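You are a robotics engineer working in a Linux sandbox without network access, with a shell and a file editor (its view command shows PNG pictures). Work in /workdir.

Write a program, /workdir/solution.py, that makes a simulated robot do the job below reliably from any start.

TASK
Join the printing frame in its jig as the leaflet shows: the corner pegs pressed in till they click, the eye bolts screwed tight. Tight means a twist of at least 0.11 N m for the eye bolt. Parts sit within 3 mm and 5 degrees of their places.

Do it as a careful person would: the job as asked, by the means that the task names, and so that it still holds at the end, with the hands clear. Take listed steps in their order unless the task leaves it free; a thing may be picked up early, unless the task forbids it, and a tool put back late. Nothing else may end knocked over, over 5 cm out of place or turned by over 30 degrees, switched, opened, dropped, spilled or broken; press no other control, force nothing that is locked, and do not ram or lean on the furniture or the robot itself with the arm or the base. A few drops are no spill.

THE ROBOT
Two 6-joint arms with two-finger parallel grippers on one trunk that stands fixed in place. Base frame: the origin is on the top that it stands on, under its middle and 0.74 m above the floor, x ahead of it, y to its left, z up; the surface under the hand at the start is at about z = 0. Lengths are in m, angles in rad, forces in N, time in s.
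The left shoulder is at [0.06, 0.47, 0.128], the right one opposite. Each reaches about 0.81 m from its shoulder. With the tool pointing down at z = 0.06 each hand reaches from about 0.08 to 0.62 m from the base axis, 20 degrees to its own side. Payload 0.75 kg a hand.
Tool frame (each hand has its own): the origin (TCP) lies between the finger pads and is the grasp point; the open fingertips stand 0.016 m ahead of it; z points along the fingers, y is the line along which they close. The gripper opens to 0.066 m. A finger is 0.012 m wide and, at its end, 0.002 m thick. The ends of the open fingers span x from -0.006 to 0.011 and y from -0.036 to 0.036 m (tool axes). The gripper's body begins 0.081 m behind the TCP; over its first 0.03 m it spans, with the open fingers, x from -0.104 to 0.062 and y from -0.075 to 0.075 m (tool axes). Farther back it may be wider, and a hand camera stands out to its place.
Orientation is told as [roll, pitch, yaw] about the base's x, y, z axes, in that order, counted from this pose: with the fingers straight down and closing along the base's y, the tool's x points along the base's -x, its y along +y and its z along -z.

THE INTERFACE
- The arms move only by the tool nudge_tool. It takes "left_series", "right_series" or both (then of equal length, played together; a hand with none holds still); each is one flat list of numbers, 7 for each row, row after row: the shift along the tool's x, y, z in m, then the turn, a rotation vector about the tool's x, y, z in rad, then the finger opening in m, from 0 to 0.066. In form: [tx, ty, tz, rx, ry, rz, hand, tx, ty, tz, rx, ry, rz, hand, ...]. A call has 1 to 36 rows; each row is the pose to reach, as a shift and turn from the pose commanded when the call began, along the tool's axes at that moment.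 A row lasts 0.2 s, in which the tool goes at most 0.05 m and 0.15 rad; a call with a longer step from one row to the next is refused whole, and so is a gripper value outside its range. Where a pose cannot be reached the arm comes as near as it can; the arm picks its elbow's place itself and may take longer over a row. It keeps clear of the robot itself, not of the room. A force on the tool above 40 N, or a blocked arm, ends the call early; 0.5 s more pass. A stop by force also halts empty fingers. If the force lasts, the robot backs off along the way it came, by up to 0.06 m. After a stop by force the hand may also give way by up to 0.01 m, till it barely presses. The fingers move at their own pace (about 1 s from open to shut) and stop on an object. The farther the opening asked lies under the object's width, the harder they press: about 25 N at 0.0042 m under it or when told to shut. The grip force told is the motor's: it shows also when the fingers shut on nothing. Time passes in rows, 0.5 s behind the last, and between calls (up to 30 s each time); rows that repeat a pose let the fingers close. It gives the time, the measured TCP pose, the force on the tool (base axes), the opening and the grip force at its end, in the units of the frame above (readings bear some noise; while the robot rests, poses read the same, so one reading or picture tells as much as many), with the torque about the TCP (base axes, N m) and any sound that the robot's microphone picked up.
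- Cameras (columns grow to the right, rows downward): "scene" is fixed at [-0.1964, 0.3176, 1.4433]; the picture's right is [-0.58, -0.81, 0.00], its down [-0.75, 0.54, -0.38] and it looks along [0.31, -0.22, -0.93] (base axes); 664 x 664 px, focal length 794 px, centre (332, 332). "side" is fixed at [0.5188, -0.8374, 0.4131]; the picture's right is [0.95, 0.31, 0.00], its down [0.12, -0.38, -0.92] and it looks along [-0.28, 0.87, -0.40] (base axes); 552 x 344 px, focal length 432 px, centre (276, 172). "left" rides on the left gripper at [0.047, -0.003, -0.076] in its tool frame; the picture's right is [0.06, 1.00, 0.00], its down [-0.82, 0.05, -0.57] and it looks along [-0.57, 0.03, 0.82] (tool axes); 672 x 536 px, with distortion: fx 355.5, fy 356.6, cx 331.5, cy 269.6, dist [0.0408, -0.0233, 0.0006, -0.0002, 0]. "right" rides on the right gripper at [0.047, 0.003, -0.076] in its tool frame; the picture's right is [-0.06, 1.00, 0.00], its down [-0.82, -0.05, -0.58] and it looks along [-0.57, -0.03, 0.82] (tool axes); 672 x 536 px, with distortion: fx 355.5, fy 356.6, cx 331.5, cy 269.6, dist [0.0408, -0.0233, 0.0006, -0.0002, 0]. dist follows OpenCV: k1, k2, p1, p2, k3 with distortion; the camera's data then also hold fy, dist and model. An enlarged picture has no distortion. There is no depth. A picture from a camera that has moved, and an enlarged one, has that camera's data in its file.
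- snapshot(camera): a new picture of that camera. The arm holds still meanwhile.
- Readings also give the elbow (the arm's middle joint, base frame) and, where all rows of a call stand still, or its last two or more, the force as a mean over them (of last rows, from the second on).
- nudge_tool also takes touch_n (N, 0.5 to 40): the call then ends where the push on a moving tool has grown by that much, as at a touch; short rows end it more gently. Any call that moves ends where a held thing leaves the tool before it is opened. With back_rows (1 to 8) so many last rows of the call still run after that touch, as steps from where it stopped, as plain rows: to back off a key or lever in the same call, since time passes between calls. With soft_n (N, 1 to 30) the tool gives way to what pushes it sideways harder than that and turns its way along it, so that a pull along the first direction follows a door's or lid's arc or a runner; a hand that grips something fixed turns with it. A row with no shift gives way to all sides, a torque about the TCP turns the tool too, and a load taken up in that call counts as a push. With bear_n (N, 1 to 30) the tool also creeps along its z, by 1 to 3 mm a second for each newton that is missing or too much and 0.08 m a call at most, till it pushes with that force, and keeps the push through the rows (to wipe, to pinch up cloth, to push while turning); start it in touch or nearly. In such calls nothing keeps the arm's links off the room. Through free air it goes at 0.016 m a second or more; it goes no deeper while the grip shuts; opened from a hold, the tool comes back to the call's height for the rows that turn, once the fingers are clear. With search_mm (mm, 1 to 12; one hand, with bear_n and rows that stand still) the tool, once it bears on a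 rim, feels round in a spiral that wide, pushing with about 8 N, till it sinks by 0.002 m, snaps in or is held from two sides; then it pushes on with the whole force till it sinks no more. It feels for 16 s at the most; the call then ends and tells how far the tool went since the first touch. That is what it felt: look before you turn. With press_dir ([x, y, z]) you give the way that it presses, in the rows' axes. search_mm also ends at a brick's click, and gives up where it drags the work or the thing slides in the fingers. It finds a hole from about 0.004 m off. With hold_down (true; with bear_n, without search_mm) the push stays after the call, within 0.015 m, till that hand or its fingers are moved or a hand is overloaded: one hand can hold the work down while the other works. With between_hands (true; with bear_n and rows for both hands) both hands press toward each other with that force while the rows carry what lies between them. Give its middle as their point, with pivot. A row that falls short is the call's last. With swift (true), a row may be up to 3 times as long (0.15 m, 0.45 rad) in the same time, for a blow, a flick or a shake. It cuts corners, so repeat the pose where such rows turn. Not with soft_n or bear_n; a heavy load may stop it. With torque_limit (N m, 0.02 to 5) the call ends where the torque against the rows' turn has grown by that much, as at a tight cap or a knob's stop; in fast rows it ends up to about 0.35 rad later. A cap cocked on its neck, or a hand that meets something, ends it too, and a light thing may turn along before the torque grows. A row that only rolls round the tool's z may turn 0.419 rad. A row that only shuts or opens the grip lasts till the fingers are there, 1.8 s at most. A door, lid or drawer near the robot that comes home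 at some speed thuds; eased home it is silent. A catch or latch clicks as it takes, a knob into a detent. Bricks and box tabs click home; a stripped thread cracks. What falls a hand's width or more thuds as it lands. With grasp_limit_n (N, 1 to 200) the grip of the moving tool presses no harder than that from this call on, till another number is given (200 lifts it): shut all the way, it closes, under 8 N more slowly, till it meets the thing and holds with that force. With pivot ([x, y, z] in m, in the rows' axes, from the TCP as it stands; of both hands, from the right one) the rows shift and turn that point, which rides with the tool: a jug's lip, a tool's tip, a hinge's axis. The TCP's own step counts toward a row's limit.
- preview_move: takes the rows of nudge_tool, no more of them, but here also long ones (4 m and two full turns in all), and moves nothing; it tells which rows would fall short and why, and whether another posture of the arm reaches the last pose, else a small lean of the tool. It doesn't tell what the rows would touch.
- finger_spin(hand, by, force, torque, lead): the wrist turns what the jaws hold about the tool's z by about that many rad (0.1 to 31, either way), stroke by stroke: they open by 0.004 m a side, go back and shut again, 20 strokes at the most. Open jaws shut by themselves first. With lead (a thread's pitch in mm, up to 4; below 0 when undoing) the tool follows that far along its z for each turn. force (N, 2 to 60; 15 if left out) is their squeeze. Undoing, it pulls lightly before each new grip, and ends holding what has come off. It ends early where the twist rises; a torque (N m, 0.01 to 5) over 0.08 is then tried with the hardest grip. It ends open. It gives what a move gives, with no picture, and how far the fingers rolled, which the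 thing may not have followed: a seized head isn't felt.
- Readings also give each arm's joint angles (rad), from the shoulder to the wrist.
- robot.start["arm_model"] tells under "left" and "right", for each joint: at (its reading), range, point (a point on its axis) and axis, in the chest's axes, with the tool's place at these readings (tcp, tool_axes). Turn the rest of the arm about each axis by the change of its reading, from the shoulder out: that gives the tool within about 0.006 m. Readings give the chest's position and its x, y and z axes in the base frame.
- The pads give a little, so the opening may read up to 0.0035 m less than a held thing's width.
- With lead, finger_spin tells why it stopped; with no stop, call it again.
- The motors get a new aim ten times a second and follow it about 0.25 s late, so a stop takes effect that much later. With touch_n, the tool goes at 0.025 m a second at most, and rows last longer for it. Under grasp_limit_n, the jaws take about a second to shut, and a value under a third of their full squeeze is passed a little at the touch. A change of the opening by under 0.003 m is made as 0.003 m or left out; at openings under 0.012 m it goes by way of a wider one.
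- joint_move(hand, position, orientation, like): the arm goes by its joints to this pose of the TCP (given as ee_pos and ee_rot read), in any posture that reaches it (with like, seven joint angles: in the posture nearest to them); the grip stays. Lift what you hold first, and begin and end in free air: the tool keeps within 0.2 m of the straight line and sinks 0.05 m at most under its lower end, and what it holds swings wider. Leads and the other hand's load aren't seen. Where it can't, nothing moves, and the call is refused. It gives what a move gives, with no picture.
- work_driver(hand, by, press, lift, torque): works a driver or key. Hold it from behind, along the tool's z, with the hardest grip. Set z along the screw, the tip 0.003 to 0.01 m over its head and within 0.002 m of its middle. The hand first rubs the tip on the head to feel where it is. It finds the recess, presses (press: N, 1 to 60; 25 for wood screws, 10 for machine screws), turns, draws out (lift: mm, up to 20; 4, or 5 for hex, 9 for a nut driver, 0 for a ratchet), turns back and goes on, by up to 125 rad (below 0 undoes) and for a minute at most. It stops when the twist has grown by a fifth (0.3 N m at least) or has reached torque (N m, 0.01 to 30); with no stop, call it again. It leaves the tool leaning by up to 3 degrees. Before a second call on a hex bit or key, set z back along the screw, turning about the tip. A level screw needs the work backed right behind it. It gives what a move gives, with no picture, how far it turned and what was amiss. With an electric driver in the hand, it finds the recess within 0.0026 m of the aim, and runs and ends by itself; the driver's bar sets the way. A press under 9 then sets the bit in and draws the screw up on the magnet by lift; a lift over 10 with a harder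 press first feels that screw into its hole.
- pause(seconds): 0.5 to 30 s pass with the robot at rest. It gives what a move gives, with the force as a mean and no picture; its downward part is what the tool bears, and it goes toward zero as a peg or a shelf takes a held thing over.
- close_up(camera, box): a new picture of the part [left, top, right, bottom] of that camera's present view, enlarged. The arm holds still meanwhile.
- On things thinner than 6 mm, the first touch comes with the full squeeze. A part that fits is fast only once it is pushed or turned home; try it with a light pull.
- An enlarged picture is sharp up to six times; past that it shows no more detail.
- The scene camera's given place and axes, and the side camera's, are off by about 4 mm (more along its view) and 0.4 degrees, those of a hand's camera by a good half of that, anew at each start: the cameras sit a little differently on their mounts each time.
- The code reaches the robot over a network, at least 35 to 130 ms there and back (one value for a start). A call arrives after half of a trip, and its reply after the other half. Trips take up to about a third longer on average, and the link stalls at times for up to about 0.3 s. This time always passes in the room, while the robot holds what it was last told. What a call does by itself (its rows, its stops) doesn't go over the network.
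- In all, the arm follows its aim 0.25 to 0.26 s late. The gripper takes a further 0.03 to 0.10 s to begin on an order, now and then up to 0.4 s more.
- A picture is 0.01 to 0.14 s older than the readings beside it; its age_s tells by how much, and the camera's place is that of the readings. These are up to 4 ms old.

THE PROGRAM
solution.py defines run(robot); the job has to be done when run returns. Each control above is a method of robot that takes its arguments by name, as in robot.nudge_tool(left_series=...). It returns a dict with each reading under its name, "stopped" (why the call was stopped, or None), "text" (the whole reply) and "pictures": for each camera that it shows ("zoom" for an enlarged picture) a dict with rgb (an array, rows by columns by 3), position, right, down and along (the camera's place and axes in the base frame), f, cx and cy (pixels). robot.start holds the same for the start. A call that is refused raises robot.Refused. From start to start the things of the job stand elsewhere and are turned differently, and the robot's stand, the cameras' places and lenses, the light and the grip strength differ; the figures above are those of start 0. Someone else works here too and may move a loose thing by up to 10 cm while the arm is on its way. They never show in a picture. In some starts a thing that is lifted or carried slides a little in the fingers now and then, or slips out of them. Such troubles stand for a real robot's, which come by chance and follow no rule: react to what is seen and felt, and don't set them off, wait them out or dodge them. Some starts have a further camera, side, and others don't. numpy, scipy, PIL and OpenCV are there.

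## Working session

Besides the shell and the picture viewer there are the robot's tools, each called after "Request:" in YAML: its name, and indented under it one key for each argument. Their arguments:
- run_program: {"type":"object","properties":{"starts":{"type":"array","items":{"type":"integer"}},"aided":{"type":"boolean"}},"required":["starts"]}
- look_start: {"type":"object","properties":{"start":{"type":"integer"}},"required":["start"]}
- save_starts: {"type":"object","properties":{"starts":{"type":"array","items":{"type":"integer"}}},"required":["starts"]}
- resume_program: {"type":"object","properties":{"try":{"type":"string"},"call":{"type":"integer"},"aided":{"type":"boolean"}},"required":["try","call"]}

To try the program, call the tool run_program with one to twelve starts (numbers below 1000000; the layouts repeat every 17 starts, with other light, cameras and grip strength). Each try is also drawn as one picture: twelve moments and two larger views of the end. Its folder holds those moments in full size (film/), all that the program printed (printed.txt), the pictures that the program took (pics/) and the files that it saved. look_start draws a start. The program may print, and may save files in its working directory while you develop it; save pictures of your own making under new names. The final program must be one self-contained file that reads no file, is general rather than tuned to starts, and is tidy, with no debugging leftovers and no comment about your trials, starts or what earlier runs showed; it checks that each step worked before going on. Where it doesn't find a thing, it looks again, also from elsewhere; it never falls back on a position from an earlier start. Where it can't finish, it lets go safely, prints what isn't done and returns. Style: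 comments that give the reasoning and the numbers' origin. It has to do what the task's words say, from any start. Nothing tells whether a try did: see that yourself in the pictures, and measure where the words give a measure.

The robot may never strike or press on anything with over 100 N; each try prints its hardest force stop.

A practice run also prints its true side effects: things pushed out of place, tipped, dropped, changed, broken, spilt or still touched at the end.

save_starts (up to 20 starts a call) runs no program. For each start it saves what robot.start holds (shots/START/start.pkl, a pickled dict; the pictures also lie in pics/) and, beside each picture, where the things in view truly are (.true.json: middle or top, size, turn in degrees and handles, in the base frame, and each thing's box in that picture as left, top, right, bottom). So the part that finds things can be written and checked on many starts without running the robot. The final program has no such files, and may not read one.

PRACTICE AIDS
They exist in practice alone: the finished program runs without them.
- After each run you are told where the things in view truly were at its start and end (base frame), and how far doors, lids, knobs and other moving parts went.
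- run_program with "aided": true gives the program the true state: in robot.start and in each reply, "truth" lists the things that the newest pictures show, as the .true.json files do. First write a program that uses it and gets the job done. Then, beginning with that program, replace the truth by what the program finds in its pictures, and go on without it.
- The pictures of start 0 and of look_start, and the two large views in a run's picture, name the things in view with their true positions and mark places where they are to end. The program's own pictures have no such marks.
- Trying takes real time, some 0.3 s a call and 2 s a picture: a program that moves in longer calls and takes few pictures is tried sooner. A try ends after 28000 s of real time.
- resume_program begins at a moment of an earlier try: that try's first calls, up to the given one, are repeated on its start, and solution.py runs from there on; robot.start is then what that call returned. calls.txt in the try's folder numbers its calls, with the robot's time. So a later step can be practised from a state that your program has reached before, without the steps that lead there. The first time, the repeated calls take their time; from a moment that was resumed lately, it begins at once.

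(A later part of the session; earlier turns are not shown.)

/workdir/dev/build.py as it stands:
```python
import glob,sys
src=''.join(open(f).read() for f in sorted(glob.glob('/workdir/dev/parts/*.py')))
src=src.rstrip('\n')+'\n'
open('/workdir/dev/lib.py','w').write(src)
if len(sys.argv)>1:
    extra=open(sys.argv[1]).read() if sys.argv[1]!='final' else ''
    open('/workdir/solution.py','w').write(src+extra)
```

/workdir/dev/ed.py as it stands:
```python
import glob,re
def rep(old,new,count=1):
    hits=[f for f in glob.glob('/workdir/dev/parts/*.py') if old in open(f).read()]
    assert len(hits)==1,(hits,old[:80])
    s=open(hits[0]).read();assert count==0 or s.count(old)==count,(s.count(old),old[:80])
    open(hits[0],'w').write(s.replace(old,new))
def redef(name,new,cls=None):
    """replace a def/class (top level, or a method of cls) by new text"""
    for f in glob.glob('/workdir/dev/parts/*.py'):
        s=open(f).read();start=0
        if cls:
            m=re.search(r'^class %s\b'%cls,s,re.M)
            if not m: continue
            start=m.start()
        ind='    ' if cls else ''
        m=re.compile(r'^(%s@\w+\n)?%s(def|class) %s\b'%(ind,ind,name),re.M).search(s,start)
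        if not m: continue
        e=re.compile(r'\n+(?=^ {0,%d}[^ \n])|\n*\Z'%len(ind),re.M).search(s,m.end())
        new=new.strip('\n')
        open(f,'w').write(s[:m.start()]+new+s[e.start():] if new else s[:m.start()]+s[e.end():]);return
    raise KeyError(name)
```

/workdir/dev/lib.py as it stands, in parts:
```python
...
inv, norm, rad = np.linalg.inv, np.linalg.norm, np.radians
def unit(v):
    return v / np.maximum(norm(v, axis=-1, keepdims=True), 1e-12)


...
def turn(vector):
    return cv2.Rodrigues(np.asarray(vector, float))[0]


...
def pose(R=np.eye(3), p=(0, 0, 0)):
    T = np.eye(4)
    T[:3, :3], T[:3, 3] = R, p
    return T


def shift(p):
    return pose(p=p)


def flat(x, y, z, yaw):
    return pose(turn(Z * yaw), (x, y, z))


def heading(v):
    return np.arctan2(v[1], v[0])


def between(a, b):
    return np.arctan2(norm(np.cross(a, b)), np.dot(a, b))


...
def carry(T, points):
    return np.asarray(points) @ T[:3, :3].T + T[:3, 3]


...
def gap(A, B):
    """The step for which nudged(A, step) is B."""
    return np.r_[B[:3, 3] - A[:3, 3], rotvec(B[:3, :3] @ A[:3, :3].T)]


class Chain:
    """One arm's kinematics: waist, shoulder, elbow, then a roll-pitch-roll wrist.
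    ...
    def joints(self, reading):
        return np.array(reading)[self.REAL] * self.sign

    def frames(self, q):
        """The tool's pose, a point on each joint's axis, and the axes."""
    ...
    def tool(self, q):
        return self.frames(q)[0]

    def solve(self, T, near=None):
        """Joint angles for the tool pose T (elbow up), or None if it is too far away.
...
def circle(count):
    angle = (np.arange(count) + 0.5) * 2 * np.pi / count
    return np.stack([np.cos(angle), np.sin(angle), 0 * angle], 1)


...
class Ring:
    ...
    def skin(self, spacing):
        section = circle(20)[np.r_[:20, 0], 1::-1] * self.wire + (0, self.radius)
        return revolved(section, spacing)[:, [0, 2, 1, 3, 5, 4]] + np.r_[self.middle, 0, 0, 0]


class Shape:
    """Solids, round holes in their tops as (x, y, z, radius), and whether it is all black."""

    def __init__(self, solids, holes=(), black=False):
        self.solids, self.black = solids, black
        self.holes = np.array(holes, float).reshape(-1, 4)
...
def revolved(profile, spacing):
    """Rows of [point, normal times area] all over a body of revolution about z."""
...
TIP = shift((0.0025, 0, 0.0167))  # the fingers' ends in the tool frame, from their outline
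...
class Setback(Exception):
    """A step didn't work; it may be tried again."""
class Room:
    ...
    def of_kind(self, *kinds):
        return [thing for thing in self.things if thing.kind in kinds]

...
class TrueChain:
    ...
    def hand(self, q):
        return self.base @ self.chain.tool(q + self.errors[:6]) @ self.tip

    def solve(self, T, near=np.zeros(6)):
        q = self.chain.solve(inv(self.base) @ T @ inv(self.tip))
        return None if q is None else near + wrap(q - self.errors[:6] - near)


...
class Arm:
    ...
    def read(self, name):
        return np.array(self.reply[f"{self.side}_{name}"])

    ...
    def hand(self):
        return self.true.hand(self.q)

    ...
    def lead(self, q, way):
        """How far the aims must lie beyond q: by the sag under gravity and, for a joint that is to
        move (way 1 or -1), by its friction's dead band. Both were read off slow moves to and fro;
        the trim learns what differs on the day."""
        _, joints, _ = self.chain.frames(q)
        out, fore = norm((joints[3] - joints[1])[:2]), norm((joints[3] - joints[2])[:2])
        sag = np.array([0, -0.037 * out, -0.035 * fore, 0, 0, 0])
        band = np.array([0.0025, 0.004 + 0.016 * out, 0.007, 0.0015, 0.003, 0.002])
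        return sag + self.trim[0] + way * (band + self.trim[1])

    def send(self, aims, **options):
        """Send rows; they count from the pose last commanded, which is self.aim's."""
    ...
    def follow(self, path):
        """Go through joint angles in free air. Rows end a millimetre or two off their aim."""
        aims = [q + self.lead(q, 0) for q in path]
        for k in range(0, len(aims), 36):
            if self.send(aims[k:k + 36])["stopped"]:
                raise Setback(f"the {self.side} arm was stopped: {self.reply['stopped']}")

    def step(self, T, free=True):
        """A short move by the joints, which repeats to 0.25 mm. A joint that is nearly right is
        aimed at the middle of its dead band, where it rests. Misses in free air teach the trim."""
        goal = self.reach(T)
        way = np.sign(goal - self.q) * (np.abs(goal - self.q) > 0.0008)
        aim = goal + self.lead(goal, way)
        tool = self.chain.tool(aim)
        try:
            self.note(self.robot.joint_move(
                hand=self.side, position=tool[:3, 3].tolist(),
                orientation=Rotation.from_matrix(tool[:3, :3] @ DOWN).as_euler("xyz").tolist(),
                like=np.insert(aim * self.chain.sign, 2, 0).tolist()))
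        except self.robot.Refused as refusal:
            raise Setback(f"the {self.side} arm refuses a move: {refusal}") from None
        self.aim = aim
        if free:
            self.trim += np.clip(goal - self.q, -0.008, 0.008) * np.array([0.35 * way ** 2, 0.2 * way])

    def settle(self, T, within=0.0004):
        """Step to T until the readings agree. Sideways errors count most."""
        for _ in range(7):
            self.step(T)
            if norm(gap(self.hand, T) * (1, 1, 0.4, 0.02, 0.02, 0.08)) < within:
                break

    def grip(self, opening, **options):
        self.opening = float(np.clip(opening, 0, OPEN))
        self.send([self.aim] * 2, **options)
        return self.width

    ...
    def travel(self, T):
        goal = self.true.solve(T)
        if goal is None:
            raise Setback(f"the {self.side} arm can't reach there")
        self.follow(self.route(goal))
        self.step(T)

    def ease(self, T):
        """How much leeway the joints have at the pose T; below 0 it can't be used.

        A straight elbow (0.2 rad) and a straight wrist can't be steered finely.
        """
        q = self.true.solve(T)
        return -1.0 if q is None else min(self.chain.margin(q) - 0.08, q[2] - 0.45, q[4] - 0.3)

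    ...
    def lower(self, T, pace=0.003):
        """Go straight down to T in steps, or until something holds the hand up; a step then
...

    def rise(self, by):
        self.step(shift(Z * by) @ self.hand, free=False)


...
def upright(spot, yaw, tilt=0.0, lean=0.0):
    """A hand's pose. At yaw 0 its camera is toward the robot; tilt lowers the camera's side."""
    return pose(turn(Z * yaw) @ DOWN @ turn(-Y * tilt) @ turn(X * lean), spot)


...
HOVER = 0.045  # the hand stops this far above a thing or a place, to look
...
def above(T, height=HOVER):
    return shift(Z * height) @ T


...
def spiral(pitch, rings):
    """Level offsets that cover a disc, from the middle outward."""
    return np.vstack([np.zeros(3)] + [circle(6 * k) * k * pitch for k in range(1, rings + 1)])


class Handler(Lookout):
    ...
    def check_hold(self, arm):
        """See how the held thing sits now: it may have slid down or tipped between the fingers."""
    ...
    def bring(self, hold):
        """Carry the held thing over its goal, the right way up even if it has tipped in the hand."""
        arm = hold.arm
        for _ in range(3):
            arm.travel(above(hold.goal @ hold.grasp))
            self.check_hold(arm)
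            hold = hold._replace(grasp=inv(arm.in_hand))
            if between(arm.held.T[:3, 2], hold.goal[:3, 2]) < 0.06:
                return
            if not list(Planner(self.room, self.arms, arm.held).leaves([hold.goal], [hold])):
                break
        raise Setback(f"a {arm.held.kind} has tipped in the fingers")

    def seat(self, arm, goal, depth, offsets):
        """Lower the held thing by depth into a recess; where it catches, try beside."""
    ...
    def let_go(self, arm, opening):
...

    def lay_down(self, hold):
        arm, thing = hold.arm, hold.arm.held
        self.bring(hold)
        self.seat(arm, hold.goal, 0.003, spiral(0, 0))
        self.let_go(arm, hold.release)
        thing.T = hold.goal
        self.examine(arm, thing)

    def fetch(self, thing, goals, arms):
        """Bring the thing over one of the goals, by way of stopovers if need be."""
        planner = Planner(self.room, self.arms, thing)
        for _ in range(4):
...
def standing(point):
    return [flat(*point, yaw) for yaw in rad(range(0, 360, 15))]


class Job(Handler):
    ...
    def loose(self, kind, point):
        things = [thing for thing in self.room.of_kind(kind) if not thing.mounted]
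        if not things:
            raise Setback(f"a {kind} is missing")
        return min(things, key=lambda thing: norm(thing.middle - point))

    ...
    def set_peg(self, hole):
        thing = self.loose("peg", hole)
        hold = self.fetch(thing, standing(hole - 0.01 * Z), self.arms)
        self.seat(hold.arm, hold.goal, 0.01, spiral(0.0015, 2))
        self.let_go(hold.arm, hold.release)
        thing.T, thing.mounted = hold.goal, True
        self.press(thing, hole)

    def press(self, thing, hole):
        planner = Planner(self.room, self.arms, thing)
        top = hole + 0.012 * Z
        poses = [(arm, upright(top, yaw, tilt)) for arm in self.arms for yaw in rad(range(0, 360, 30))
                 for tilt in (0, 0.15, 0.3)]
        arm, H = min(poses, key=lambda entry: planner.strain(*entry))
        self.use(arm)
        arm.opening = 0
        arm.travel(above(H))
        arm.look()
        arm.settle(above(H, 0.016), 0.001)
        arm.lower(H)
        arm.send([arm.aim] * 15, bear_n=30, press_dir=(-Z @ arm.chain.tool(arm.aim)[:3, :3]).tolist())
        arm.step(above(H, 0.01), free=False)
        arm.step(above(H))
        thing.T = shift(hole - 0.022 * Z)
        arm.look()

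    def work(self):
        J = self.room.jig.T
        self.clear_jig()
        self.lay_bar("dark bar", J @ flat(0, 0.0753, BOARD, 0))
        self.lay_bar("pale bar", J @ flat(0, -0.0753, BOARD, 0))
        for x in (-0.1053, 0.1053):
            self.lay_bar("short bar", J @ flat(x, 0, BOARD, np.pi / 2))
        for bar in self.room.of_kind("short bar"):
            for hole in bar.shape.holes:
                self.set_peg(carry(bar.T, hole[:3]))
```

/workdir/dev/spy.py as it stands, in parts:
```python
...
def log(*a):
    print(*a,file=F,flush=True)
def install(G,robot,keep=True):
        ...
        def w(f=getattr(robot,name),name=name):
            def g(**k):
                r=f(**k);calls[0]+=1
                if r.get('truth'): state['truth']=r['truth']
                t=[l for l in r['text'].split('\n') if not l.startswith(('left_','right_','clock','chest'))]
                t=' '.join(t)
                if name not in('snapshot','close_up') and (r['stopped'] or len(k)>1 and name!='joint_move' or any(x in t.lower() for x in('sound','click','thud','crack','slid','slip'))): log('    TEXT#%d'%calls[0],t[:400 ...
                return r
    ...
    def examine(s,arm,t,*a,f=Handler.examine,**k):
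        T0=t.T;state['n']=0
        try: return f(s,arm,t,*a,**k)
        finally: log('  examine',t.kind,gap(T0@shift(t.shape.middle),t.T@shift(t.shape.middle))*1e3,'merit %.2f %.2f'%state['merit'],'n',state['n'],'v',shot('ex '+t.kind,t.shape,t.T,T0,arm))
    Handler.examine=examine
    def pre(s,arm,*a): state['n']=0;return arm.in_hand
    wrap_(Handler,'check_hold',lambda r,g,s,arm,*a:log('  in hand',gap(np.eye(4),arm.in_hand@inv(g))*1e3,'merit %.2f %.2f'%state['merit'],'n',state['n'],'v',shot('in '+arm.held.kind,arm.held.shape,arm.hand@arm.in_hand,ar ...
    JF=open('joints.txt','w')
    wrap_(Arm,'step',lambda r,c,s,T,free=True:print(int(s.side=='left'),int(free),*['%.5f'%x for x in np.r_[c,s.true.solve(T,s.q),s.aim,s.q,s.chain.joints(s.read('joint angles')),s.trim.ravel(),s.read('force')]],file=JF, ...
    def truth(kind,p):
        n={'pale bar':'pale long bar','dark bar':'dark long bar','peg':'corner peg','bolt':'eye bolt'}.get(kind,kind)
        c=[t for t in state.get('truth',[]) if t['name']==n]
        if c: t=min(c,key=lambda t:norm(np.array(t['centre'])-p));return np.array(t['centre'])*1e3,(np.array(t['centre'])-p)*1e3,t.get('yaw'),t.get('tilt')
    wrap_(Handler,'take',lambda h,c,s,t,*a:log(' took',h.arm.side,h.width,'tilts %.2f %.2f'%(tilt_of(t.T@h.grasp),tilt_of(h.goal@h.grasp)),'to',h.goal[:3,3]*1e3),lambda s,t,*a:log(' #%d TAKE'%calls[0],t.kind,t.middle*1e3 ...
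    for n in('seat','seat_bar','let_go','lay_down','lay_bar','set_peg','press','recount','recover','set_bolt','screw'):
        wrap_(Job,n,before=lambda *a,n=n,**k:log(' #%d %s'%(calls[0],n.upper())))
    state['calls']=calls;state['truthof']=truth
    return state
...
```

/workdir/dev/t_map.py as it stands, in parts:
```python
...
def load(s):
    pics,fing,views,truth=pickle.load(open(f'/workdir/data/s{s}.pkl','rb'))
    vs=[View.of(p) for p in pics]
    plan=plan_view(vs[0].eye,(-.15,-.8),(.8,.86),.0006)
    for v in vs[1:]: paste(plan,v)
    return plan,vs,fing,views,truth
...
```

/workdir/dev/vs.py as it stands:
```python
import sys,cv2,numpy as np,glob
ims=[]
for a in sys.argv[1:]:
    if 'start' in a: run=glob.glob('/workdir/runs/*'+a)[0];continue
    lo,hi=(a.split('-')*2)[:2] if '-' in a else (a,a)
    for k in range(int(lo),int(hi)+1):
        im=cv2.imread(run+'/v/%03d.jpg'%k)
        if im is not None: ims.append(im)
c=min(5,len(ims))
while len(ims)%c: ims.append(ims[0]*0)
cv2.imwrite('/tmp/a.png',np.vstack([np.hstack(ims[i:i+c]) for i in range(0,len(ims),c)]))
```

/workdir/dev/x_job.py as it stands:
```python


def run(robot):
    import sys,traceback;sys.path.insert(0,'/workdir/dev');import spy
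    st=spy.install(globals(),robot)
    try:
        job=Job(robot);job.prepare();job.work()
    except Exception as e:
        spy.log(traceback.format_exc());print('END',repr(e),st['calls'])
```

```bash
cd /workdir/dev; cat > t_joint4.py <<'EOF'
from lib import *
import sys,glob,pickle
np.set_printoptions(suppress=True,precision=2,linewidth=190)
st=pickle.load(open('/workdir/shots/9/start.pkl','rb'));ch=Chain(st['arm_model']['right'],np.array(st['chest position']))
for f in sys.argv[1:]:
  D=np.loadtxt(glob.glob('/workdir/runs/*'+f)[0]+'/joints.txt')
  for side in(0,1):
    d=D[D[:,0]==side];q0,a0,g,a,q,qc=[d[:,2+6*i:8+6*i] for i in range(6)];F=d[:,50:53]
    A=[];b=[];TA=[]
    for i in range(1,len(d)):
        if abs(qc[i]-qc[i-1]).max()<.08:
            T,p,ax=ch.frames(qc[i]);JT=np.c_[np.cross(ax,T[:3,3]-p),ax];de=(a-qc)[i]-(a-qc)[i-1]
            A.append(-inv(JT)[:3]*de);b.append(F[i]-F[i-1])
            if d.shape[1]>53: TA.append(np.r_[de,JT@(d[i,50:56]-d[i-1,50:56])])
    A=np.vstack(A);b=np.hstack(b);k=np.linalg.lstsq(A,b,rcond=None)[0];print(f,side,k,b.std(),(b-A@k).std(),F.max(0))
    if TA:
        TA=np.array(TA);print('  kp',-(TA[:,:6]*TA[:,6:]).sum(0)/(TA[:,:6]**2).sum(0),-(TA[:,6:]**2).sum(0)/(TA[:,:6]*TA[:,6:]).sum(0))
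EOF
./py t_joint4.py 020_start9; awk '/#502 SEAT/,/v 39/' ../runs/020_start9/log.txt | cut -c1-130| sed 's/  */ /g'
```

```text
020_start9 0 [ 13.76  41.74  28.4  -11.88  37.41   3.76] 2.278923303323118 1.6340687956207516 [ 2.8  5.7 11.2]
020_start9 1 [ -4.18  37.62  43.45 -56.9  -29.9    7.27] 1.946167397040395 1.2366162271952315 [3.1 4.3 7.2]
 #502 SEAT
 #503 step r z67.5 [-1.3 1.3 0.8 6.7 5.3 -3.1] F [-0.9 0.2 1.5] w16.4 *
 #504 step r z63.5 [-0.5 1.3 0.8 3.4 5.2 4.7] F [0. 0.6 0.1] w16.4 
 #505 step r z63.5 [-0.5 0.1 0.3 1.2 4.4 3.2] F [-0.1 0.9 1.3] w16.4 
 #506 step r z61.1 [ 0. 0.5 -0.3 2.7 -2.9 -2.4] F [-0.4 0.8 0.3] w16.4 *
 #507 step r z58.5 [ 0.1 0.4 1.9 0.9 -5.3 -1.4] F [-0.2 -0.9 6.9] w16.4 *
 lower left 9.9
 #508 step r z68.5 [-0.5 0.5 -1.3 1.6 2.8 4.9] F [ 0.2 0.2 -2. ] w16.4 *
 innov right [-0.2 0.1 -0.3 -0.7 -1.2 0.3]
 in hand [ 0. 0. -0. 0.2 1.6 -0.1] merit 1.25 0.69 n 2 v 38
 #511 step r z67.5 [-0.4 1. -0.3 1.1 2.2 -1.8] F [-0.3 -2.5 -0.4] w16.4 *
 #512 step r z63.5 [-0. 0.6 -0.5 5.9 1.1 -5.9] F [-0.8 0.2 0. ] w16.4 
 #513 step r z63.5 [ 0.2 -0.3 -0.2 -3.6 -1.8 -0.6] F [0.2 1.3 0. ] w16.4 
 #514 step r z60.8 [-0.7 -0.1 -0.4 0.1 2.9 1.2] F [0.4 1.5 3. ] w16.4 *
 #515 step r z58.2 [-0.3 0.2 2.2 -1.3 -1.1 4.7] F [-2.3 -1. 6.9] w16.4 *
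 lower left 9.9
 #516 step r z68.5 [-0.4 0.2 -1.2 -1.9 5.6 -0. ] F [-0.8 1. -1.2] w16.4 *
 innov right [ 0.1 -0.1 -0.3 -0.5 -0.5 -0.4]
 in hand [ 0. 0. -0. -0.1 0.4 0.2] merit 1.25 0.69 n 2 v 39
```

```bash
cd /workdir/dev
./py - <<'EOF'
from ed import *
rep("np.array([0.35 * way ** 2, 0.2 * way])","np.array([0.3 * way ** 2, 0.07 * way])")
rep("(np.abs(goal - self.q) > 0.0008)","(np.abs(goal - self.q) > (0.0008, 0.0012, 0.0015, 0.002, 0.002, 0.002))")
rep("band = np.array([0.0025, 0.004 + 0.016 * out, 0.007, 0.0015, 0.003, 0.002])","band = np.array([0.0022, 0.005 + 0.017 * out, 0.0065, 0.0025, 0.0025, 0.002])")
rep('''        return revolved(section, spacing)[:, [0, 2, 1, 3, 5, 4]] + np.r_[self.middle, 0, 0, 0]
''','''        return revolved(section, spacing)[:, [0, 2, 1, 3, 5, 4]] + np.r_[self.middle, 0, 0, 0]

    def edges(self, eye):
        out = circle(36)[:, [0, 2, 1]]
        core, along = self.middle + out * self.radius, np.cross(out, Y)
        n = unit(np.cross(along, eye - core))
        return np.vstack([np.c_[core + way * n * self.wire, along, way * n] for way in (1, -1)])
''')
redef('seat','''
    def insert(self, arm, goal, depth):
        """Lower a held peg or bolt by depth into its hole; on the rim, feel round for it."""
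        for _ in range(3):
            H = goal @ inv(arm.in_hand)
            if norm(gap(arm.hand, H)[3:]) > 0.15:
                break
            arm.step(above(H, depth + 0.007))
            arm.settle(above(H, depth + 0.003), 0.0006)
            if arm.lower(H) > depth - 0.004:
                arm.bear(6, search_mm=4)
            if arm.hand[2, 3] - H[2, 3] < depth - 0.004:
                return
            arm.step(above(H, depth + 0.008), free=False)
            self.check_hold(arm)
        raise Setback(f"a {arm.held.kind} won't go into its hole")
''','Handler')
rep('''    def rise(self, by):''','''    def bear(self, force, **options):
        down = -Z @ self.chain.tool(self.aim)[:3, :3]
        return self.send([self.aim] * 3, bear_n=force, press_dir=down.tolist(), **options)

    def rise(self, by):''')
redef('spiral','')
redef('lay_down','''
    def lay_down(self, hold):
        arm, thing = hold.arm, hold.arm.held
        H = hold.goal @ hold.grasp
        arm.travel(above(H))
        arm.step(above(H, 0.02))
        arm.lower(H, 0.004)
        self.let_go(arm, hold.release)
        thing.T = hold.goal
        self.examine(arm, thing)
''','Handler')
rep('''        hold = self.fetch(thing, standing(hole - 0.01 * Z), self.arms)
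        self.seat(hold.arm, hold.goal, 0.01, spiral(0.0015, 2))
''','''        hold = self.fetch(thing, standing(hole - 0.01 * Z), self.arms)
        self.insert(hold.arm, hold.goal, 0.01)
''')
rep('''        arm.settle(above(H, 0.016), 0.001)
        arm.lower(H)
        arm.send([arm.aim] * 15, bear_n=30, press_dir=(-Z @ arm.chain.tool(arm.aim)[:3, :3]).tolist())
''','''        arm.settle(above(H, 0.02), 0.001)
        for height in np.arange(0.015, -0.015, -0.002):
            arm.step(above(H, height), free=False)
            if "snap" in arm.reply["text"] or arm.read("force")[2] > 32:
                break
''')
rep('''    def work(self):''','''    def set_bolt(self, hole):
        thing = self.loose("bolt", hole)
        top = upright(hole + 0.03 * Z, 0)
        arm = max(self.arms, key=lambda arm: arm.ease(top))
        holder = self.room.of_kind("bolt holder" if arm.side == "left" else "peg holder")[0]
        goals = [T for spot in holder.shape.holes for T in standing(carry(holder.T, spot[:3]) - 0.012 * Z)]
        hold = self.fetch(thing, goals, [arm])
        self.insert(arm, hold.goal, 0.012)
        self.let_go(arm, hold.release)
        thing.T = above(hold.goal, -0.0015)

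        def over(T, roll):
            poses = [upright(carry(T, Z * (thing.shape.HEAD - 0.003)), heading(T[:3, 0]) + half) @ shift(X * TIP[0, 3])
                     for half in (0, np.pi)]
            return min(poses, key=lambda H: abs(arm.true.solve(H)[5] - roll))

        arm.opening = 0.02
        arm.travel(above(over(thing.T, 0)))
        try:
            self.examine(arm, thing)
        except Setback:
            pass
        H = over(thing.T, 0)
        arm.settle(above(H, 0.022), 0.001)
        arm.lower(H, 0.006)
        arm.settle(H)
        arm.grip(0)
        arm.held, arm.in_hand = thing, inv(arm.hand) @ thing.T
        self.room.things.remove(thing)
        for height in (0.005, 0.01, 0.016, HOVER):
            arm.step(above(H, height), free=False)
        H = upright(hole + (thing.shape.HEAD - 0.003) * Z, 0)
        H = H @ pose(turn(Z * (-2.75 - arm.true.solve(H)[5]))) @ shift(X * TIP[0, 3])
        arm.travel(above(H, 0.025))
        self.check_hold(arm)
        H = shift(hole - (H @ arm.in_hand)[:3, 3]) @ H
        arm.step(above(H, 0.007))
        arm.settle(above(H, 0.003))
        self.check_hold(arm)
        if arm.lower(above(H, -0.012), 0.002) > 0.0105:
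            arm.bear(5, search_mm=3)
        self.check_hold(arm)
        self.screw(arm, thing, hole)

    def screw(self, arm, thing, hole):
        import spy
        axis = arm.hand @ shift(-X * TIP[0, 3])
        spot = axis[:3, 3].copy()
        zero = arm.true.solve(upright(spot, 0) @ shift(X * TIP[0, 3]))[5]

        def at(roll, z):
            return upright(spot * (1, 1, 0) + Z * z, 0) @ pose(turn(Z * (roll - zero))) @ shift(X * TIP[0, 3])

        def say(tag):
            spy.log('  ', tag, 'roll %.2f' % arm.q[5], ((arm.hand @ shift(-X * TIP[0, 3]))[:3, 3] - hole) * 1e3, 'F', arm.read('force'), 'M', arm.read('wrist_torque') * 100, 'w %.1f' % (arm.width * 1e3))

        for stroke in range(30):
            z = arm.hand[2, 3]
            for roll in np.linspace(arm.q[5], 2.75, 1 + int(round((2.75 - arm.q[5]) / 1.5)))[1:]:
                path = [arm.true.solve(at(r, z - 0.0015), np.r_[arm.q[:5], r]) for r in np.linspace(arm.q[5], roll, 9)[1:]]
                arm.send([q + arm.lead(q, np.array([0, 1, 1, 0, 0, 1])) for q in path], torque_limit=0.1)
                say('turn')
                z = arm.hand[2, 3]
                if arm.reply["stopped"]:
                    break
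            if arm.reply["stopped"]:
                r = arm.q[5]
                for k in range(1, 14):
                    arm.step(at(min(2.9, r + 0.02 * k), z), free=False)
                    say('tight')
                    if abs(arm.read('wrist_torque')[2]) > 0.25:
                        break
                if abs(arm.read('wrist_torque')[2]) > 0.15:
                    break
            if stroke == 0:
                self.check_hold(arm)
                arm.rise(0.003)
                say('pull')
            r = arm.q[5]
            arm.grip(0.04)
            if r > 0.3:
                arm.follow([arm.true.solve(at(x, z), np.r_[arm.q[:5], x]) for x in np.linspace(r, r - np.pi, 23)[1:]])
                r -= np.pi
            arm.settle(at(r, z), 0.001)
            arm.grip(0)
            say('grip')
        self.let_go(arm, 0.03)
        thing.T, thing.mounted = flat(*hole - 0.0135 * Z, heading(arm.hand[:3, 0])), True
        try:
            self.examine(arm, thing)
        except Setback:
            pass

    def work(self):''')
rep('''                self.set_peg(carry(bar.T, hole[:3]))
''','''                self.set_peg(carry(bar.T, hole[:3]))
        dark = self.room.of_kind("dark bar")[0]
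        for hole in dark.shape.holes[2:]:
            self.set_bolt(carry(dark.T, hole[:3]))
''')
rep("if between(arm.held.T[:3, 2], hold.goal[:3, 2]) < 0.06:","if between(arm.held.T[:3, 2], hold.goal[:3, 2]) < 0.08:")
s=open('spy.py').read()
s=s.replace("s.trim.ravel(),s.read('force')]","s.trim.ravel(),s.read('force'),s.read('wrist_torque')]").replace("('sound',","('heard','sound',").replace("'clock','chest'))]","'clock','chest','left joints allow','right joints allow'))]")
open('spy.py','w').write(s)
EOF
./py build.py x_job.py; ./py -c "import lib"
```

```text
(no output)
```

Request:
run_program:
  starts: [7,8,9,11]
  aided: true

```text
start 7: the program ran to its end; ended at 723 s after 627 calls; force stops 0; side effects: none; picture: runs/022_start7/film.png
truly, at the start (base frame, m): pale long bar middle [0.225, 0.202, 0.012], turned 171.0 degrees; dark long bar middle [0.226, 0.29, 0.012], turned 170.0 degrees; short bar middle [0.134, -0.146, 0.012], turned 82.0 degrees; short bar middle [0.232, -0.254, 0.012], turned -65.0 degrees; corner peg middle [0.481, -0.197, 0.008], turned -38.0 degrees; corner peg middle [0.396, -0.324, 0.008], turned -56.0 degrees; corner peg middle [0.355, -0.452, 0.008], turned 134.0 degrees; corner peg middle [0.444, -0.312, 0.008], turned -167.0 degrees; eye bolt middle [0.411, 0.03, 0.019], turned 16.0 degrees; eye bolt middle [0.44, 0.434, 0.007], turned -57.0 degrees; frame leaflet middle [0.585, 0.102, 0.133], turned -84.0 degrees; peg holder middle [0.335, -0.37, 0.015], turned -90.0 degrees; eye bolt holder middle [0.335, 0.37, 0.012], turned -90.0 degrees
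truly, at the end (base frame, m): pale long bar middle [0.261, 0.001, 0.024], turned 90.0 degrees; dark long bar middle [0.41, 0.001, 0.024], turned 90.0 degrees; short bar middle [0.335, 0.106, 0.024], turned -90.0 degrees; short bar middle [0.336, -0.104, 0.024], turned 90.0 degrees; corner peg middle [0.41, 0.106, 0.031], turned -75.0 degrees; corner peg middle [0.261, 0.106, 0.031], turned -43.0 degrees; corner peg middle [0.261, -0.104, 0.031], turned 130.0 degrees; corner peg middle [0.411, -0.104, 0.037], turned 134.0 degrees; eye bolt middle [0.174, 0.176, 0.007], turned 15.0 degrees; eye bolt middle [0.44, 0.434, 0.007], turned -57.0 degrees; peg holder middle [0.335, -0.37, 0.015], turned -90.0 degrees; eye bolt holder middle [0.335, 0.37, 0.012], turned -90.0 degrees; frame leaflet middle [0.585, 0.102, 0.133], turned -84.0 degrees
END Setback("a bolt can't be brought to its place") [627]

start 8: the program ran to its end; ended at 677 s after 536 calls; force stops 0; side effects: sf eye0 is still touched; picture: runs/022_start8/film.png
truly, at the start (base frame, m): pale long bar middle [0.319, 0.221, 0.012], turned 4.0 degrees; dark long bar middle [0.364, 0.291, 0.012], turned -1.0 degrees; short bar middle [0.127, -0.168, 0.012], turned -127.0 degrees; short bar middle [0.439, -0.258, 0.012], turned -110.0 degrees; corner peg middle [0.496, -0.138, 0.008], turned 36.0 degrees; corner peg middle [0.203, -0.346, 0.008], turned 95.0 degrees; corner peg middle [0.406, -0.381, 0.008], turned 40.0 degrees; corner peg middle [0.422, -0.466, 0.008], turned -100.0 degrees; eye bolt middle [0.334, 0.1, 0.019], turned 86.0 degrees; eye bolt middle [0.4, 0.444, 0.007], turned 32.0 degrees; frame leaflet middle [0.634, 0.058, 0.133], turned -93.0 degrees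; peg holder middle [0.39, -0.346, 0.015], turned -89.0 degrees; eye bolt holder middle [0.335, 0.37, 0.012], turned -90.0 degrees
truly, at the end (base frame, m): pale long bar middle [0.26, 0.001, 0.024], turned 90.0 degrees; dark long bar middle [0.411, 0.0, 0.024], turned -90.0 degrees; short bar middle [0.335, 0.105, 0.024], turned -90.0 degrees; short bar middle [0.336, -0.105, 0.024], turned -90.0 degrees; corner peg middle [0.41, 0.105, 0.037], turned -128.0 degrees; corner peg middle [0.26, 0.106, 0.031], turned -159.0 degrees; corner peg middle [0.411, -0.104, 0.037], turned 159.0 degrees; corner peg middle [0.261, -0.104, 0.041], turned 135.0 degrees; eye bolt middle [0.302, 0.371, 0.08], turned 89.0 degrees; eye bolt middle [0.4, 0.444, 0.007], turned 32.0 degrees; eye bolt holder middle [0.335, 0.37, 0.012], turned -90.0 degrees; peg holder middle [0.39, -0.346, 0.015], turned -89.0 degrees; lid middle [0.67, -0.61, 0.081], turned -80.0 degrees; empty brown ink tub middle [0.67, -0.61, 0.041], turned -80.0 degrees
END Setback('a bolt has tipped in the fingers') [536]

start 9: the program ran to its end; ended at 588 s after 488 calls; force stops 0; side effects: sf eye1 is still touched; picture: runs/022_start9/film.png
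truly, at the start (base frame, m): pale long bar middle [0.118, 0.153, 0.012], turned -6.0 degrees; dark long bar middle [0.307, 0.26, 0.012], turned 0.0 degrees; short bar middle [0.508, -0.348, 0.012], turned 36.0 degrees; short bar middle [0.221, -0.297, 0.012], turned 169.0 degrees; corner peg middle [0.118, -0.206, 0.008], turned -72.0 degrees; corner peg middle [0.159, -0.35, 0.008], turned -136.0 degrees; corner peg middle [0.359, -0.28, 0.008], turned 0.0 degrees; corner peg middle [0.392, -0.504, 0.008], turned -31.0 degrees; eye bolt middle [0.173, 0.364, 0.007], turned -78.0 degrees; eye bolt middle [0.423, 0.048, 0.007], turned -52.0 degrees; frame leaflet middle [0.576, 0.049, 0.133], turned -94.0 degrees; peg holder middle [0.285, -0.42, 0.015], turned -90.0 degrees; eye bolt holder middle [0.285, 0.32, 0.012], turned -90.0 degrees
truly, at the end (base frame, m): pale long bar middle [0.211, -0.049, 0.024], turned -90.0 degrees; dark long bar middle [0.36, -0.049, 0.024], turned 90.0 degrees; short bar middle [0.286, -0.154, 0.024], turned -90.0 degrees; short bar middle [0.285, 0.056, 0.024], turned 90.0 degrees; corner peg middle [0.21, 0.056, 0.031], turned -49.0 degrees; corner peg middle [0.361, -0.154, 0.037], turned 143.0 degrees; corner peg middle [0.36, 0.056, 0.037], turned 177.0 degrees; corner peg middle [0.212, -0.154, 0.031], turned 129.0 degrees; eye bolt middle [0.173, 0.364, 0.007], turned -78.0 degrees; eye bolt middle [0.361, -0.422, 0.083], turned -2.0 degrees; peg holder middle [0.285, -0.42, 0.015], turned -90.0 degrees; eye bolt holder middle [0.285, 0.32, 0.012], turned -90.0 degrees; lid middle [0.62, -0.66, 0.081], turned -80.0 degrees; empty brown ink tub middle [0.62, -0.66, 0.041], turned -80.0 degrees
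END Setback('a bolt has tipped in the fingers') [488]

start 11: the program ran to its end; ended at 247 s after 191 calls; force stops 0; side effects: none; picture: runs/022_start11/film.png
truly, at the start (base frame, m): pale long bar middle [0.376, 0.294, 0.012], turned -6.0 degrees; dark long bar middle [0.305, 0.375, 0.012], turned 0.0 degrees; short bar middle [0.149, 0.016, 0.012], turned 173.0 degrees; short bar middle [0.166, -0.276, 0.012], turned 11.0 degrees; corner peg middle [0.467, -0.227, 0.008], turned 12.0 degrees; corner peg middle [0.485, -0.292, 0.008], turned -42.0 degrees; corner peg middle [0.261, -0.101, 0.008], turned 98.0 degrees; corner peg middle [0.474, 0.033, 0.008], turned 49.0 degrees; eye bolt middle [0.325, 0.081, 0.019], turned 27.0 degrees; eye bolt middle [0.24, 0.441, 0.007], turned -134.0 degrees; peg holder middle [0.335, -0.27, 0.015], turned -90.0 degrees; frame leaflet middle [0.634, 0.077, 0.133], turned -95.0 degrees; eye bolt holder middle [0.335, 0.47, 0.012], turned -90.0 degrees
truly, at the end (base frame, m): pale long bar middle [0.259, 0.099, 0.024], turned -90.0 degrees; dark long bar middle [0.409, 0.1, 0.024], turned 90.0 degrees; short bar middle [0.335, 0.204, 0.024], turned 90.0 degrees; short bar middle [0.156, -0.178, 0.012], turned 11.0 degrees; corner peg middle [0.467, -0.227, 0.008], turned 12.0 degrees; corner peg middle [0.485, -0.292, 0.008], turned -42.0 degrees; corner peg middle [0.261, -0.101, 0.008], turned 98.0 degrees; corner peg middle [0.474, 0.033, 0.008], turned 49.0 degrees; eye bolt middle [0.182, 0.143, 0.007], turned 104.0 degrees; eye bolt middle [0.24, 0.441, 0.007], turned -134.0 degrees; peg holder middle [0.335, -0.27, 0.015], turned -90.0 degrees; eye bolt holder middle [0.335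, 0.47, 0.012], turned -90.0 degrees
END Setback("a short bar isn't where it was") [191]
```

```bash
cd /workdir/dev; for s in 7 8 9; do echo == $s; ./lg 022_start$s 260 | awk '/SET_PEG/{p=1} p' | grep -e TEXT -e took -e PRESS -e BOLT -e bolt -e 'in hand' | grep -v -e File -e self ; done; awk '/PRESS/{n++} n==1' ../runs/022_start8/log.txt | head -22| sed 's/  */ /g';  awk '/PRESS/{n++} n==2' ../runs/022_start8/log.txt | head -19| sed 's/  */ /g'
```

```text
== 7
 took right 0.018 tilts 0.44 0.96 to [404.9 110.2 26. ]
 in hand [ -0.2 -0.3 -0.1 -11.1 -88. 12. ] merit 1.14 0.67 n 2 v 23
 in hand [ 0.2 -0. -0.4 -1.4 -25.2 1.4] merit 1.16 0.67 n 2 v 24
 TEXT#307 the right tool went since the first touch: [-0.0024, 0.002, -0.0107] stopped in row 3 (right hand): it sank and bears again, or is held from two sides; the commanded pose is now the measured one
 #311 PRESS
 TEXT#331 heard: snap
 took right 0.018 tilts 0.63 0.76 to [254.9 111.2 26. ]
 in hand [ 0.5 -0.1 -1. -11.3 -37.9 9.1] merit 1.00 0.69 n 2 v 26
 TEXT#362 the right tool went since the first touch: [-0.0019, -0.0029, -0.0138] stopped in row 3 (right hand): it sank and bears again, or is held from two sides; the commanded pose is now the measured one
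 #366 PRESS
 TEXT#384 heard: snap
 took right 0.018 tilts 0.55 0.81 to [404. -99.7 26. ]
 in hand [ 0.8 -0.2 0.6 2.6 15.7 -3.6] merit 1.23 0.73 n 2 v 28
 TEXT#420 the right tool went since the first touch: [-0.0011, 0.0012, -0.0119] stopped in row 3 (right hand): it sank and bears again, or is held from two sides; the commanded pose is now the measured one
 #424 PRESS
 took right 0.018 tilts 0.65 0.72 to [254. -99.6 26. ]
 in hand [-0.2 -0.1 1. 10.7 16.9 -9.9] merit 1.24 0.71 n 2 v 30
 #482 PRESS
 TEXT#502 heard: snap
 #505 SET_BOLT
 #505 TAKE bolt [414.3 203.2 6.7] cpu 44
 examine bolt [ 0.1 0.4 0. 18.9 58.3 1.7] merit 1.01 1.00 n 1 v 31
 took left 0.028 tilts 0.06 0.00 to [161.9 204.6 8.9]
 examine bolt [ 0.9 -0.5 0.5 16.2 12.6 20.7] merit 1.18 1.00 n 1 v 32
 #541 TAKE bolt [168.6 182.3 6.6] cpu 46
 examine bolt [ 0.1 0.1 -0.3 6.4 -13.8 -7.6] merit 1.18 1.00 n 1 v 33
 took left 0.028 tilts 0.02 0.00 to [161.9 204.5 9.6]
 examine bolt [ -0.7 0.4 -0. 23.1 -104. 24.5] merit 1.23 1.00 n 1 v 34
 #569 TAKE bolt [167. 183.2 6.4] cpu 49
 examine bolt [ 0. -0.1 -0.6 1.7 -19.2 -1.8] merit 1.22 1.00 n 1 v 35
 took left 0.028 tilts 0.02 0.00 to [161.9 204.5 9.2]
 examine bolt [ -0.4 1.6 0. -4.4 -25.6 11.7] merit 1.23 1.00 n 1 v 36
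 #598 TAKE bolt [167.3 184.5 6.1] cpu 52
 examine bolt [ 0.1 -0.1 -0.1 1.8 2.6 1.8] merit 1.23 1.00 n 1 v 37
 took left 0.028 tilts 0.00 0.00 to [161.9 204.6 8.9]
 examine bolt [ 0.1 0.2 0.2 -6.6 21.9 6.9] merit 1.23 1.00 n 1 v 38
<run_path>.Setback: a bolt can't be brought to its place
== 8
 took right 0.018 tilts 0.55 0.80 to [409.2 99.1 26. ]
 in hand [ 1.5 0.2 0.6 -6. -1.5 6.8] merit 1.16 0.73 n 2 v 22
 #294 PRESS
 took right 0.018 tilts 0.01 0.01 to [ 222.9 -337. 4.7]
 took right 0.018 tilts 0.66 0.72 to [259.2 99.5 26. ]
 in hand [ 1.4 -0. 1.4 7.9 9. -7.2] merit 1.25 0.74 n 2 v 26
 TEXT#386 the right tool went since the first touch: [0.001, 0.0009, -0.0141] stopped in row 3 (right hand): it sank and bears again, or is held from two sides; the commanded pose is now the measured one
 #390 PRESS
 TEXT#408 heard: snap
 took right 0.018 tilts 0.66 0.73 to [ 408.4 -111.4 26. ]
 in hand [ 0.4 -0.1 1.5 -17.9 15.7 16.4] merit 1.25 0.71 n 2 v 28
 TEXT#439 the right tool went since the first touch: [0.0013, -0.0034, -0.0119] stopped in row 3 (right hand): it sank and bears again, or is held from two sides; the commanded pose is now the measured one
 #443 PRESS
 took right 0.018 tilts 0.57 0.80 to [ 258.4 -110.9 26. ]
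 in hand [ 1.1 -0.1 2.2 -4.5 19.3 4.7] merit 1.25 0.74 n 2 v 30
 TEXT#491 the right tool went since the first touch: [0.0045, -0.0029, -0.012] stopped in row 3 (right hand): it sank and bears again, or is held from two sides; the commanded pose is now the measured one
 #495 PRESS
 #514 SET_BOLT
 #514 TAKE bolt [337.8 172. 6.9] cpu 47
 examine bolt [ -0.3 -0.1 -0.6 -28.8 -18.8 -6.4] merit 1.43 1.00 n 1 v 31
 took left 0.028 tilts 0.78 1.07 to [302.5 364.8 12. ]
 in hand [ 1.4 0.1 -0.3 39.1 148.6 35.6] merit 1.10 0.95 n 2 v 32
<run_path>.Setback: a bolt has tipped in the fingers
== 9
 took right 0.018 tilts 0.67 0.69 to [352.9 62.2 26. ]
 in hand [ 0.5 -0.3 0.7 6.4 32.9 -6.2] merit 1.25 0.69 n 2 v 19
 TEXT#237 the right tool went since the first touch: [-0.0011, -0.0021, -0.0067] stopped in row 3 (right hand): it sank and bears again, or is held from two sides; the commanded pose is now the measured one
 #241 PRESS
 took right 0.018 tilts 0.54 0.85 to [202.9 61.7 26. ]
 in hand [ 0. -0.2 -1.5 0.1 -25.8 -0.6] merit 0.97 0.68 n 22 v 21
 TEXT#297 the right tool went since the first touch: [0.0009, -0.0021, -0.0145] stopped in row 3 (right hand): it sank and bears again, or is held from two sides; the commanded pose is now the measured one
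 #301 PRESS
 TEXT#319 heard: snap
 took right 0.018 tilts 0.64 0.73 to [ 354.5 -149. 26. ]
 in hand [-0.1 -0.2 0.9 7. -1.9 -7.2] merit 1.23 0.69 n 2 v 23
 TEXT#350 the right tool went since the first touch: [-0.0001, 0.0005, -0.009] stopped in row 3 (right hand): it sank and bears again, or is held from two sides; the commanded pose is now the measured one
 #354 PRESS
 took right 0.018 tilts 0.55 0.79 to [ 204.5 -148.9 26. ]
 in hand [ -0.2 -0.3 0.6 9.8 44.3 -11.6] merit 1.25 0.69 n 2 v 25
 TEXT#405 the right tool went since the first touch: [0.002, -0.0017, -0.0078] stopped in row 3 (right hand): it sank and bears again, or is held from two sides; the commanded pose is now the measured one
 #409 PRESS
 TEXT#425 heard: snap
 #428 SET_BOLT
 #428 TAKE bolt [416.2 55. 8.5] cpu 41
 examine bolt [ 0.8 0.1 -1.8 -44.5 53.2 -21.1] merit 1.23 1.00 n 2 v 26
 took left 0.028 tilts 0.07 0.00 to [290. 180.8 11.9]
 examine bolt [ 0.5 0.7 -1.1 -42.1 127.4 1.3] merit 1.01 1.00 n 1 v 27
 #463 TAKE bolt [290.5 159.3 6.4] cpu 44
 examine bolt [ 0.1 -0.3 1.4 -58.2 -6.2 11.4] merit 1.28 1.00 n 1 v 28
 took right 0.028 tilts 0.64 1.03 to [ 354.7 -414.3 18. ]
 in hand [ 0.6 0.3 6.5 45.9 298.6 -92.6] merit 0.65 0.95 n 22 v 29
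<run_path>.Setback: a bolt has tipped in the fingers
 #294 PRESS
 #296 travel left [409.2 99.1 93. ] tilt 0.00
 #298 step l z93.0 [-0.6 0.2 0.7 0.7 -1.2 2.4] F [-2.6 2.2 0.5] w0.0 
 innov left [ 0.1 0.1 -0.1 0.4 1.8 0.9]
 #300 step l z68.0 [ 0.3 0.3 0.2 0.1 -0.9 -3.6] F [ 0.2 -0.3 1.7] w0.0 
 #301 step l z63.0 [ 0.2 -0.8 1.1 -2.9 -0.8 -3.4] F [ 0.7 -0.2 3.5] w0.0 *
 #302 step l z61.0 [ 0.1 -1.5 2.5 -5. -2.7 2.6] F [-0.2 -1.1 4.2] w0.0 *
 #303 step l z59.0 [ 0.5 -1.6 3.7 -7. -2.7 1.6] F [0. 0.5 5.5] w0.0 *
 #304 step l z57.0 [ 0.7 -2.1 5.2 -9. -4.7 1.7] F [ 0.5 -0.5 7.6] w0.0 *
 #305 step l z55.0 [ 0.7 -2.2 4.9 -9. -4.7 1.7] F [-0.4 0.3 5.6] w0.0 *
 #306 step l z53.0 [ 0.1 -1.6 4.1 -6.9 -2.7 1.8] F [-1.9 0. 7.3] w0.0 *
 #307 step l z51.0 [ 0.7 -1.9 5.3 -9. -5.7 1.8] F [-0.5 0.2 9.8] w0.0 *
 #308 step l z49.0 [ 0.6 -2.2 6.6 -10. -5.7 1.8] F [-0.2 0.4 12.7] w0.0 *
 #309 step l z47.0 [ 0.7 -2.2 8.3 -10. -7.7 -1.1] F [-2.2 1.3 14.6] w0.0 *
 #310 step l z45.0 [ 0.8 -2.2 10.3 -10. -7.7 -1.2] F [-3. 3.5 15.9] w0.0 *
 #311 step l z43.0 [ 1. -2.3 12.2 -14. -11.7 -1.1] F [-1.9 2.9 19.1] w0.0 *
 #312 step l z41.0 [ 1.1 -2.3 14.1 -15. -12.7 -1.1] F [-4. 3.5 20. ] w0.0 *
 #313 step l z39.0 [ 1.3 -2. 15.9 -17. -12.7 -1.1] F [-5.2 5.9 21.7] w0.0 *
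 #314 step l z37.0 [ 2.1 -2.3 17.6 -19.1 -16.7 -1.1] F [-4.7 5. 21.8] w0.0 *
 #315 step l z35.0 [ 2.2 -2.5 19.5 -21. -16.7 -1. ] F [-4. 5.3 25.6] w0.0 *
 #316 step l z58.0 [ 0.6 -0.5 -1.6 2.1 1.2 0.6] F [-2.9 2.7 -0.7] w0.0 *
 #317 step l z93.0 [ 0.7 -0.3 0.3 -2. -2.7 -0.2] F [ 0.9 -0.1 -1.4] w0.0 
 #390 PRESS
 #392 travel left [259.2 99.5 93. ] tilt 0.00
 #394 step l z93.0 [ 0.4 1.2 -0.7 -2.1 3.7 -0.3] F [-1.4 2.3 -0.5] w0.0 
 innov left [-0.2 0.1 0.3 -0.6 0. -0.5]
 #396 step l z68.0 [ 0.4 -0.1 0.7 1.6 1.5 2. ] F [ 0. -0.3 0.2] w0.0 
 #397 step l z63.0 [-0.3 -0.2 -0.2 1.6 1.4 2.1] F [ 0.2 -1.4 1.1] w0.0 *
 #398 step l z61.0 [-0.4 -0.4 1.2 -1.4 -0.5 2.2] F [ 0.5 -0.7 -0.3] w0.0 *
 #399 step l z59.0 [-0.1 0.2 -0.3 1.6 -1.6 0.2] F [-0.2 0.2 0.8] w0.0 *
 #400 step l z57.0 [ 0.7 -0.2 0. -2.3 -1.7 -1.7] F [ 0.3 -0.8 3.7] w0.0 *
 #401 step l z55.0 [ 0.8 -1.1 1.7 -5.4 -3.6 -0.7] F [0.1 0.4 6.1] w0.0 *
 #402 step l z53.0 [ 1. -1.7 3.4 -8.4 -5.6 -0.6] F [-0.5 0.6 9.1] w0.0 *
 #403 step l z51.0 [ 1.1 -1.8 4.7 -10.4 -7.5 -0.6] F [ 0.1 0.5 13.2] w0.0 *
 #404 step l z49.0 [ 1.1 -1.8 6.2 -12.4 -7.6 -1.6] F [-0.9 1.2 14.8] w0.0 *
 #405 step l z47.0 [ 1. -2. 8. -14.4 -8.5 -1.6] F [-0.7 3.6 18.9] w0.0 *
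 #406 step l z45.0 [ 1. -2. 9.7 -15.4 -8.5 -1.6] F [-1.6 4.1 19.6] w0.0 *
 #407 step l z43.0 [ 1.2 -1.7 8.4 -15.4 -8.6 0.5] F [-2.3 3. 15.1] w0.0 *
 TEXT#408 heard: snap
 #408 step l z41.0 [ 1. -1.6 8.5 -15.4 -8.6 0.6] F [-2.5 4.7 18. ] w0.0 *
 #409 step l z58.0 [ 0.8 -0.5 0.8 -5.4 -2.6 0.3] F [-0.4 0.2 -1.6] w0.0 *
```

```bash
cd /workdir/dev; ./py vs.py 022_start8 31-32 022_start9 26 28 29; awk '/#514 TAKE/{p=1} p' ../runs/022_start8/log.txt | head -24| sed 's/  */ /g' | cut -c1-120 | tail -11;  awk '/#463 TAKE/{p=1} p' ../runs/022_start9/log.txt | grep -B2 -A7 'grip 0'| sed 's/  */ /g' | cut -c1-120
```

```text
 #528 step l z5.2 [-0.2 -0.7 0. -1.3 -2.4 -1.5] F [-3.4 3.9 6.7] w41.8 
 #529 step l z5.2 [-0.2 0. 0.3 5.8 -1.2 -0.5] F [-0.2 -0.2 -1.6] w41.8 
 #530 grip 0.0 -> 27.6 26.9 moved [ 0.6 0.5 0.3 -6.4 5.6 4.4]
 #531 step l z17.9 [ 0.7 -0.8 0.2 0.3 0.1 -1.8] F [-0.4 0.4 -1.2] w27.6 *
 #532 step l z50.2 [ 0.5 -1.1 0.3 -2.8 -2.5 0. ] F [ 0.6 -0.7 -2.2] w27.6 
 took left 0.028 tilts 0.78 1.07 to [302.5 364.8 12. ]
 #532 travel left [302.4 364.8 88.7] tilt 1.07
 #534 step l z88.7 [-0.1 -0. -0.8 -2.1 2.1 5.7] F [ 0. -0.1 0.8] w27.6 
 innov left [ 0. -0.3 -0. 1.2 -0. 1. ]
 in hand [ 1.4 0.1 -0.3 39.1 148.6 35.6] merit 1.10 0.95 n 2 v 32
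Traceback (most recent call last):
```

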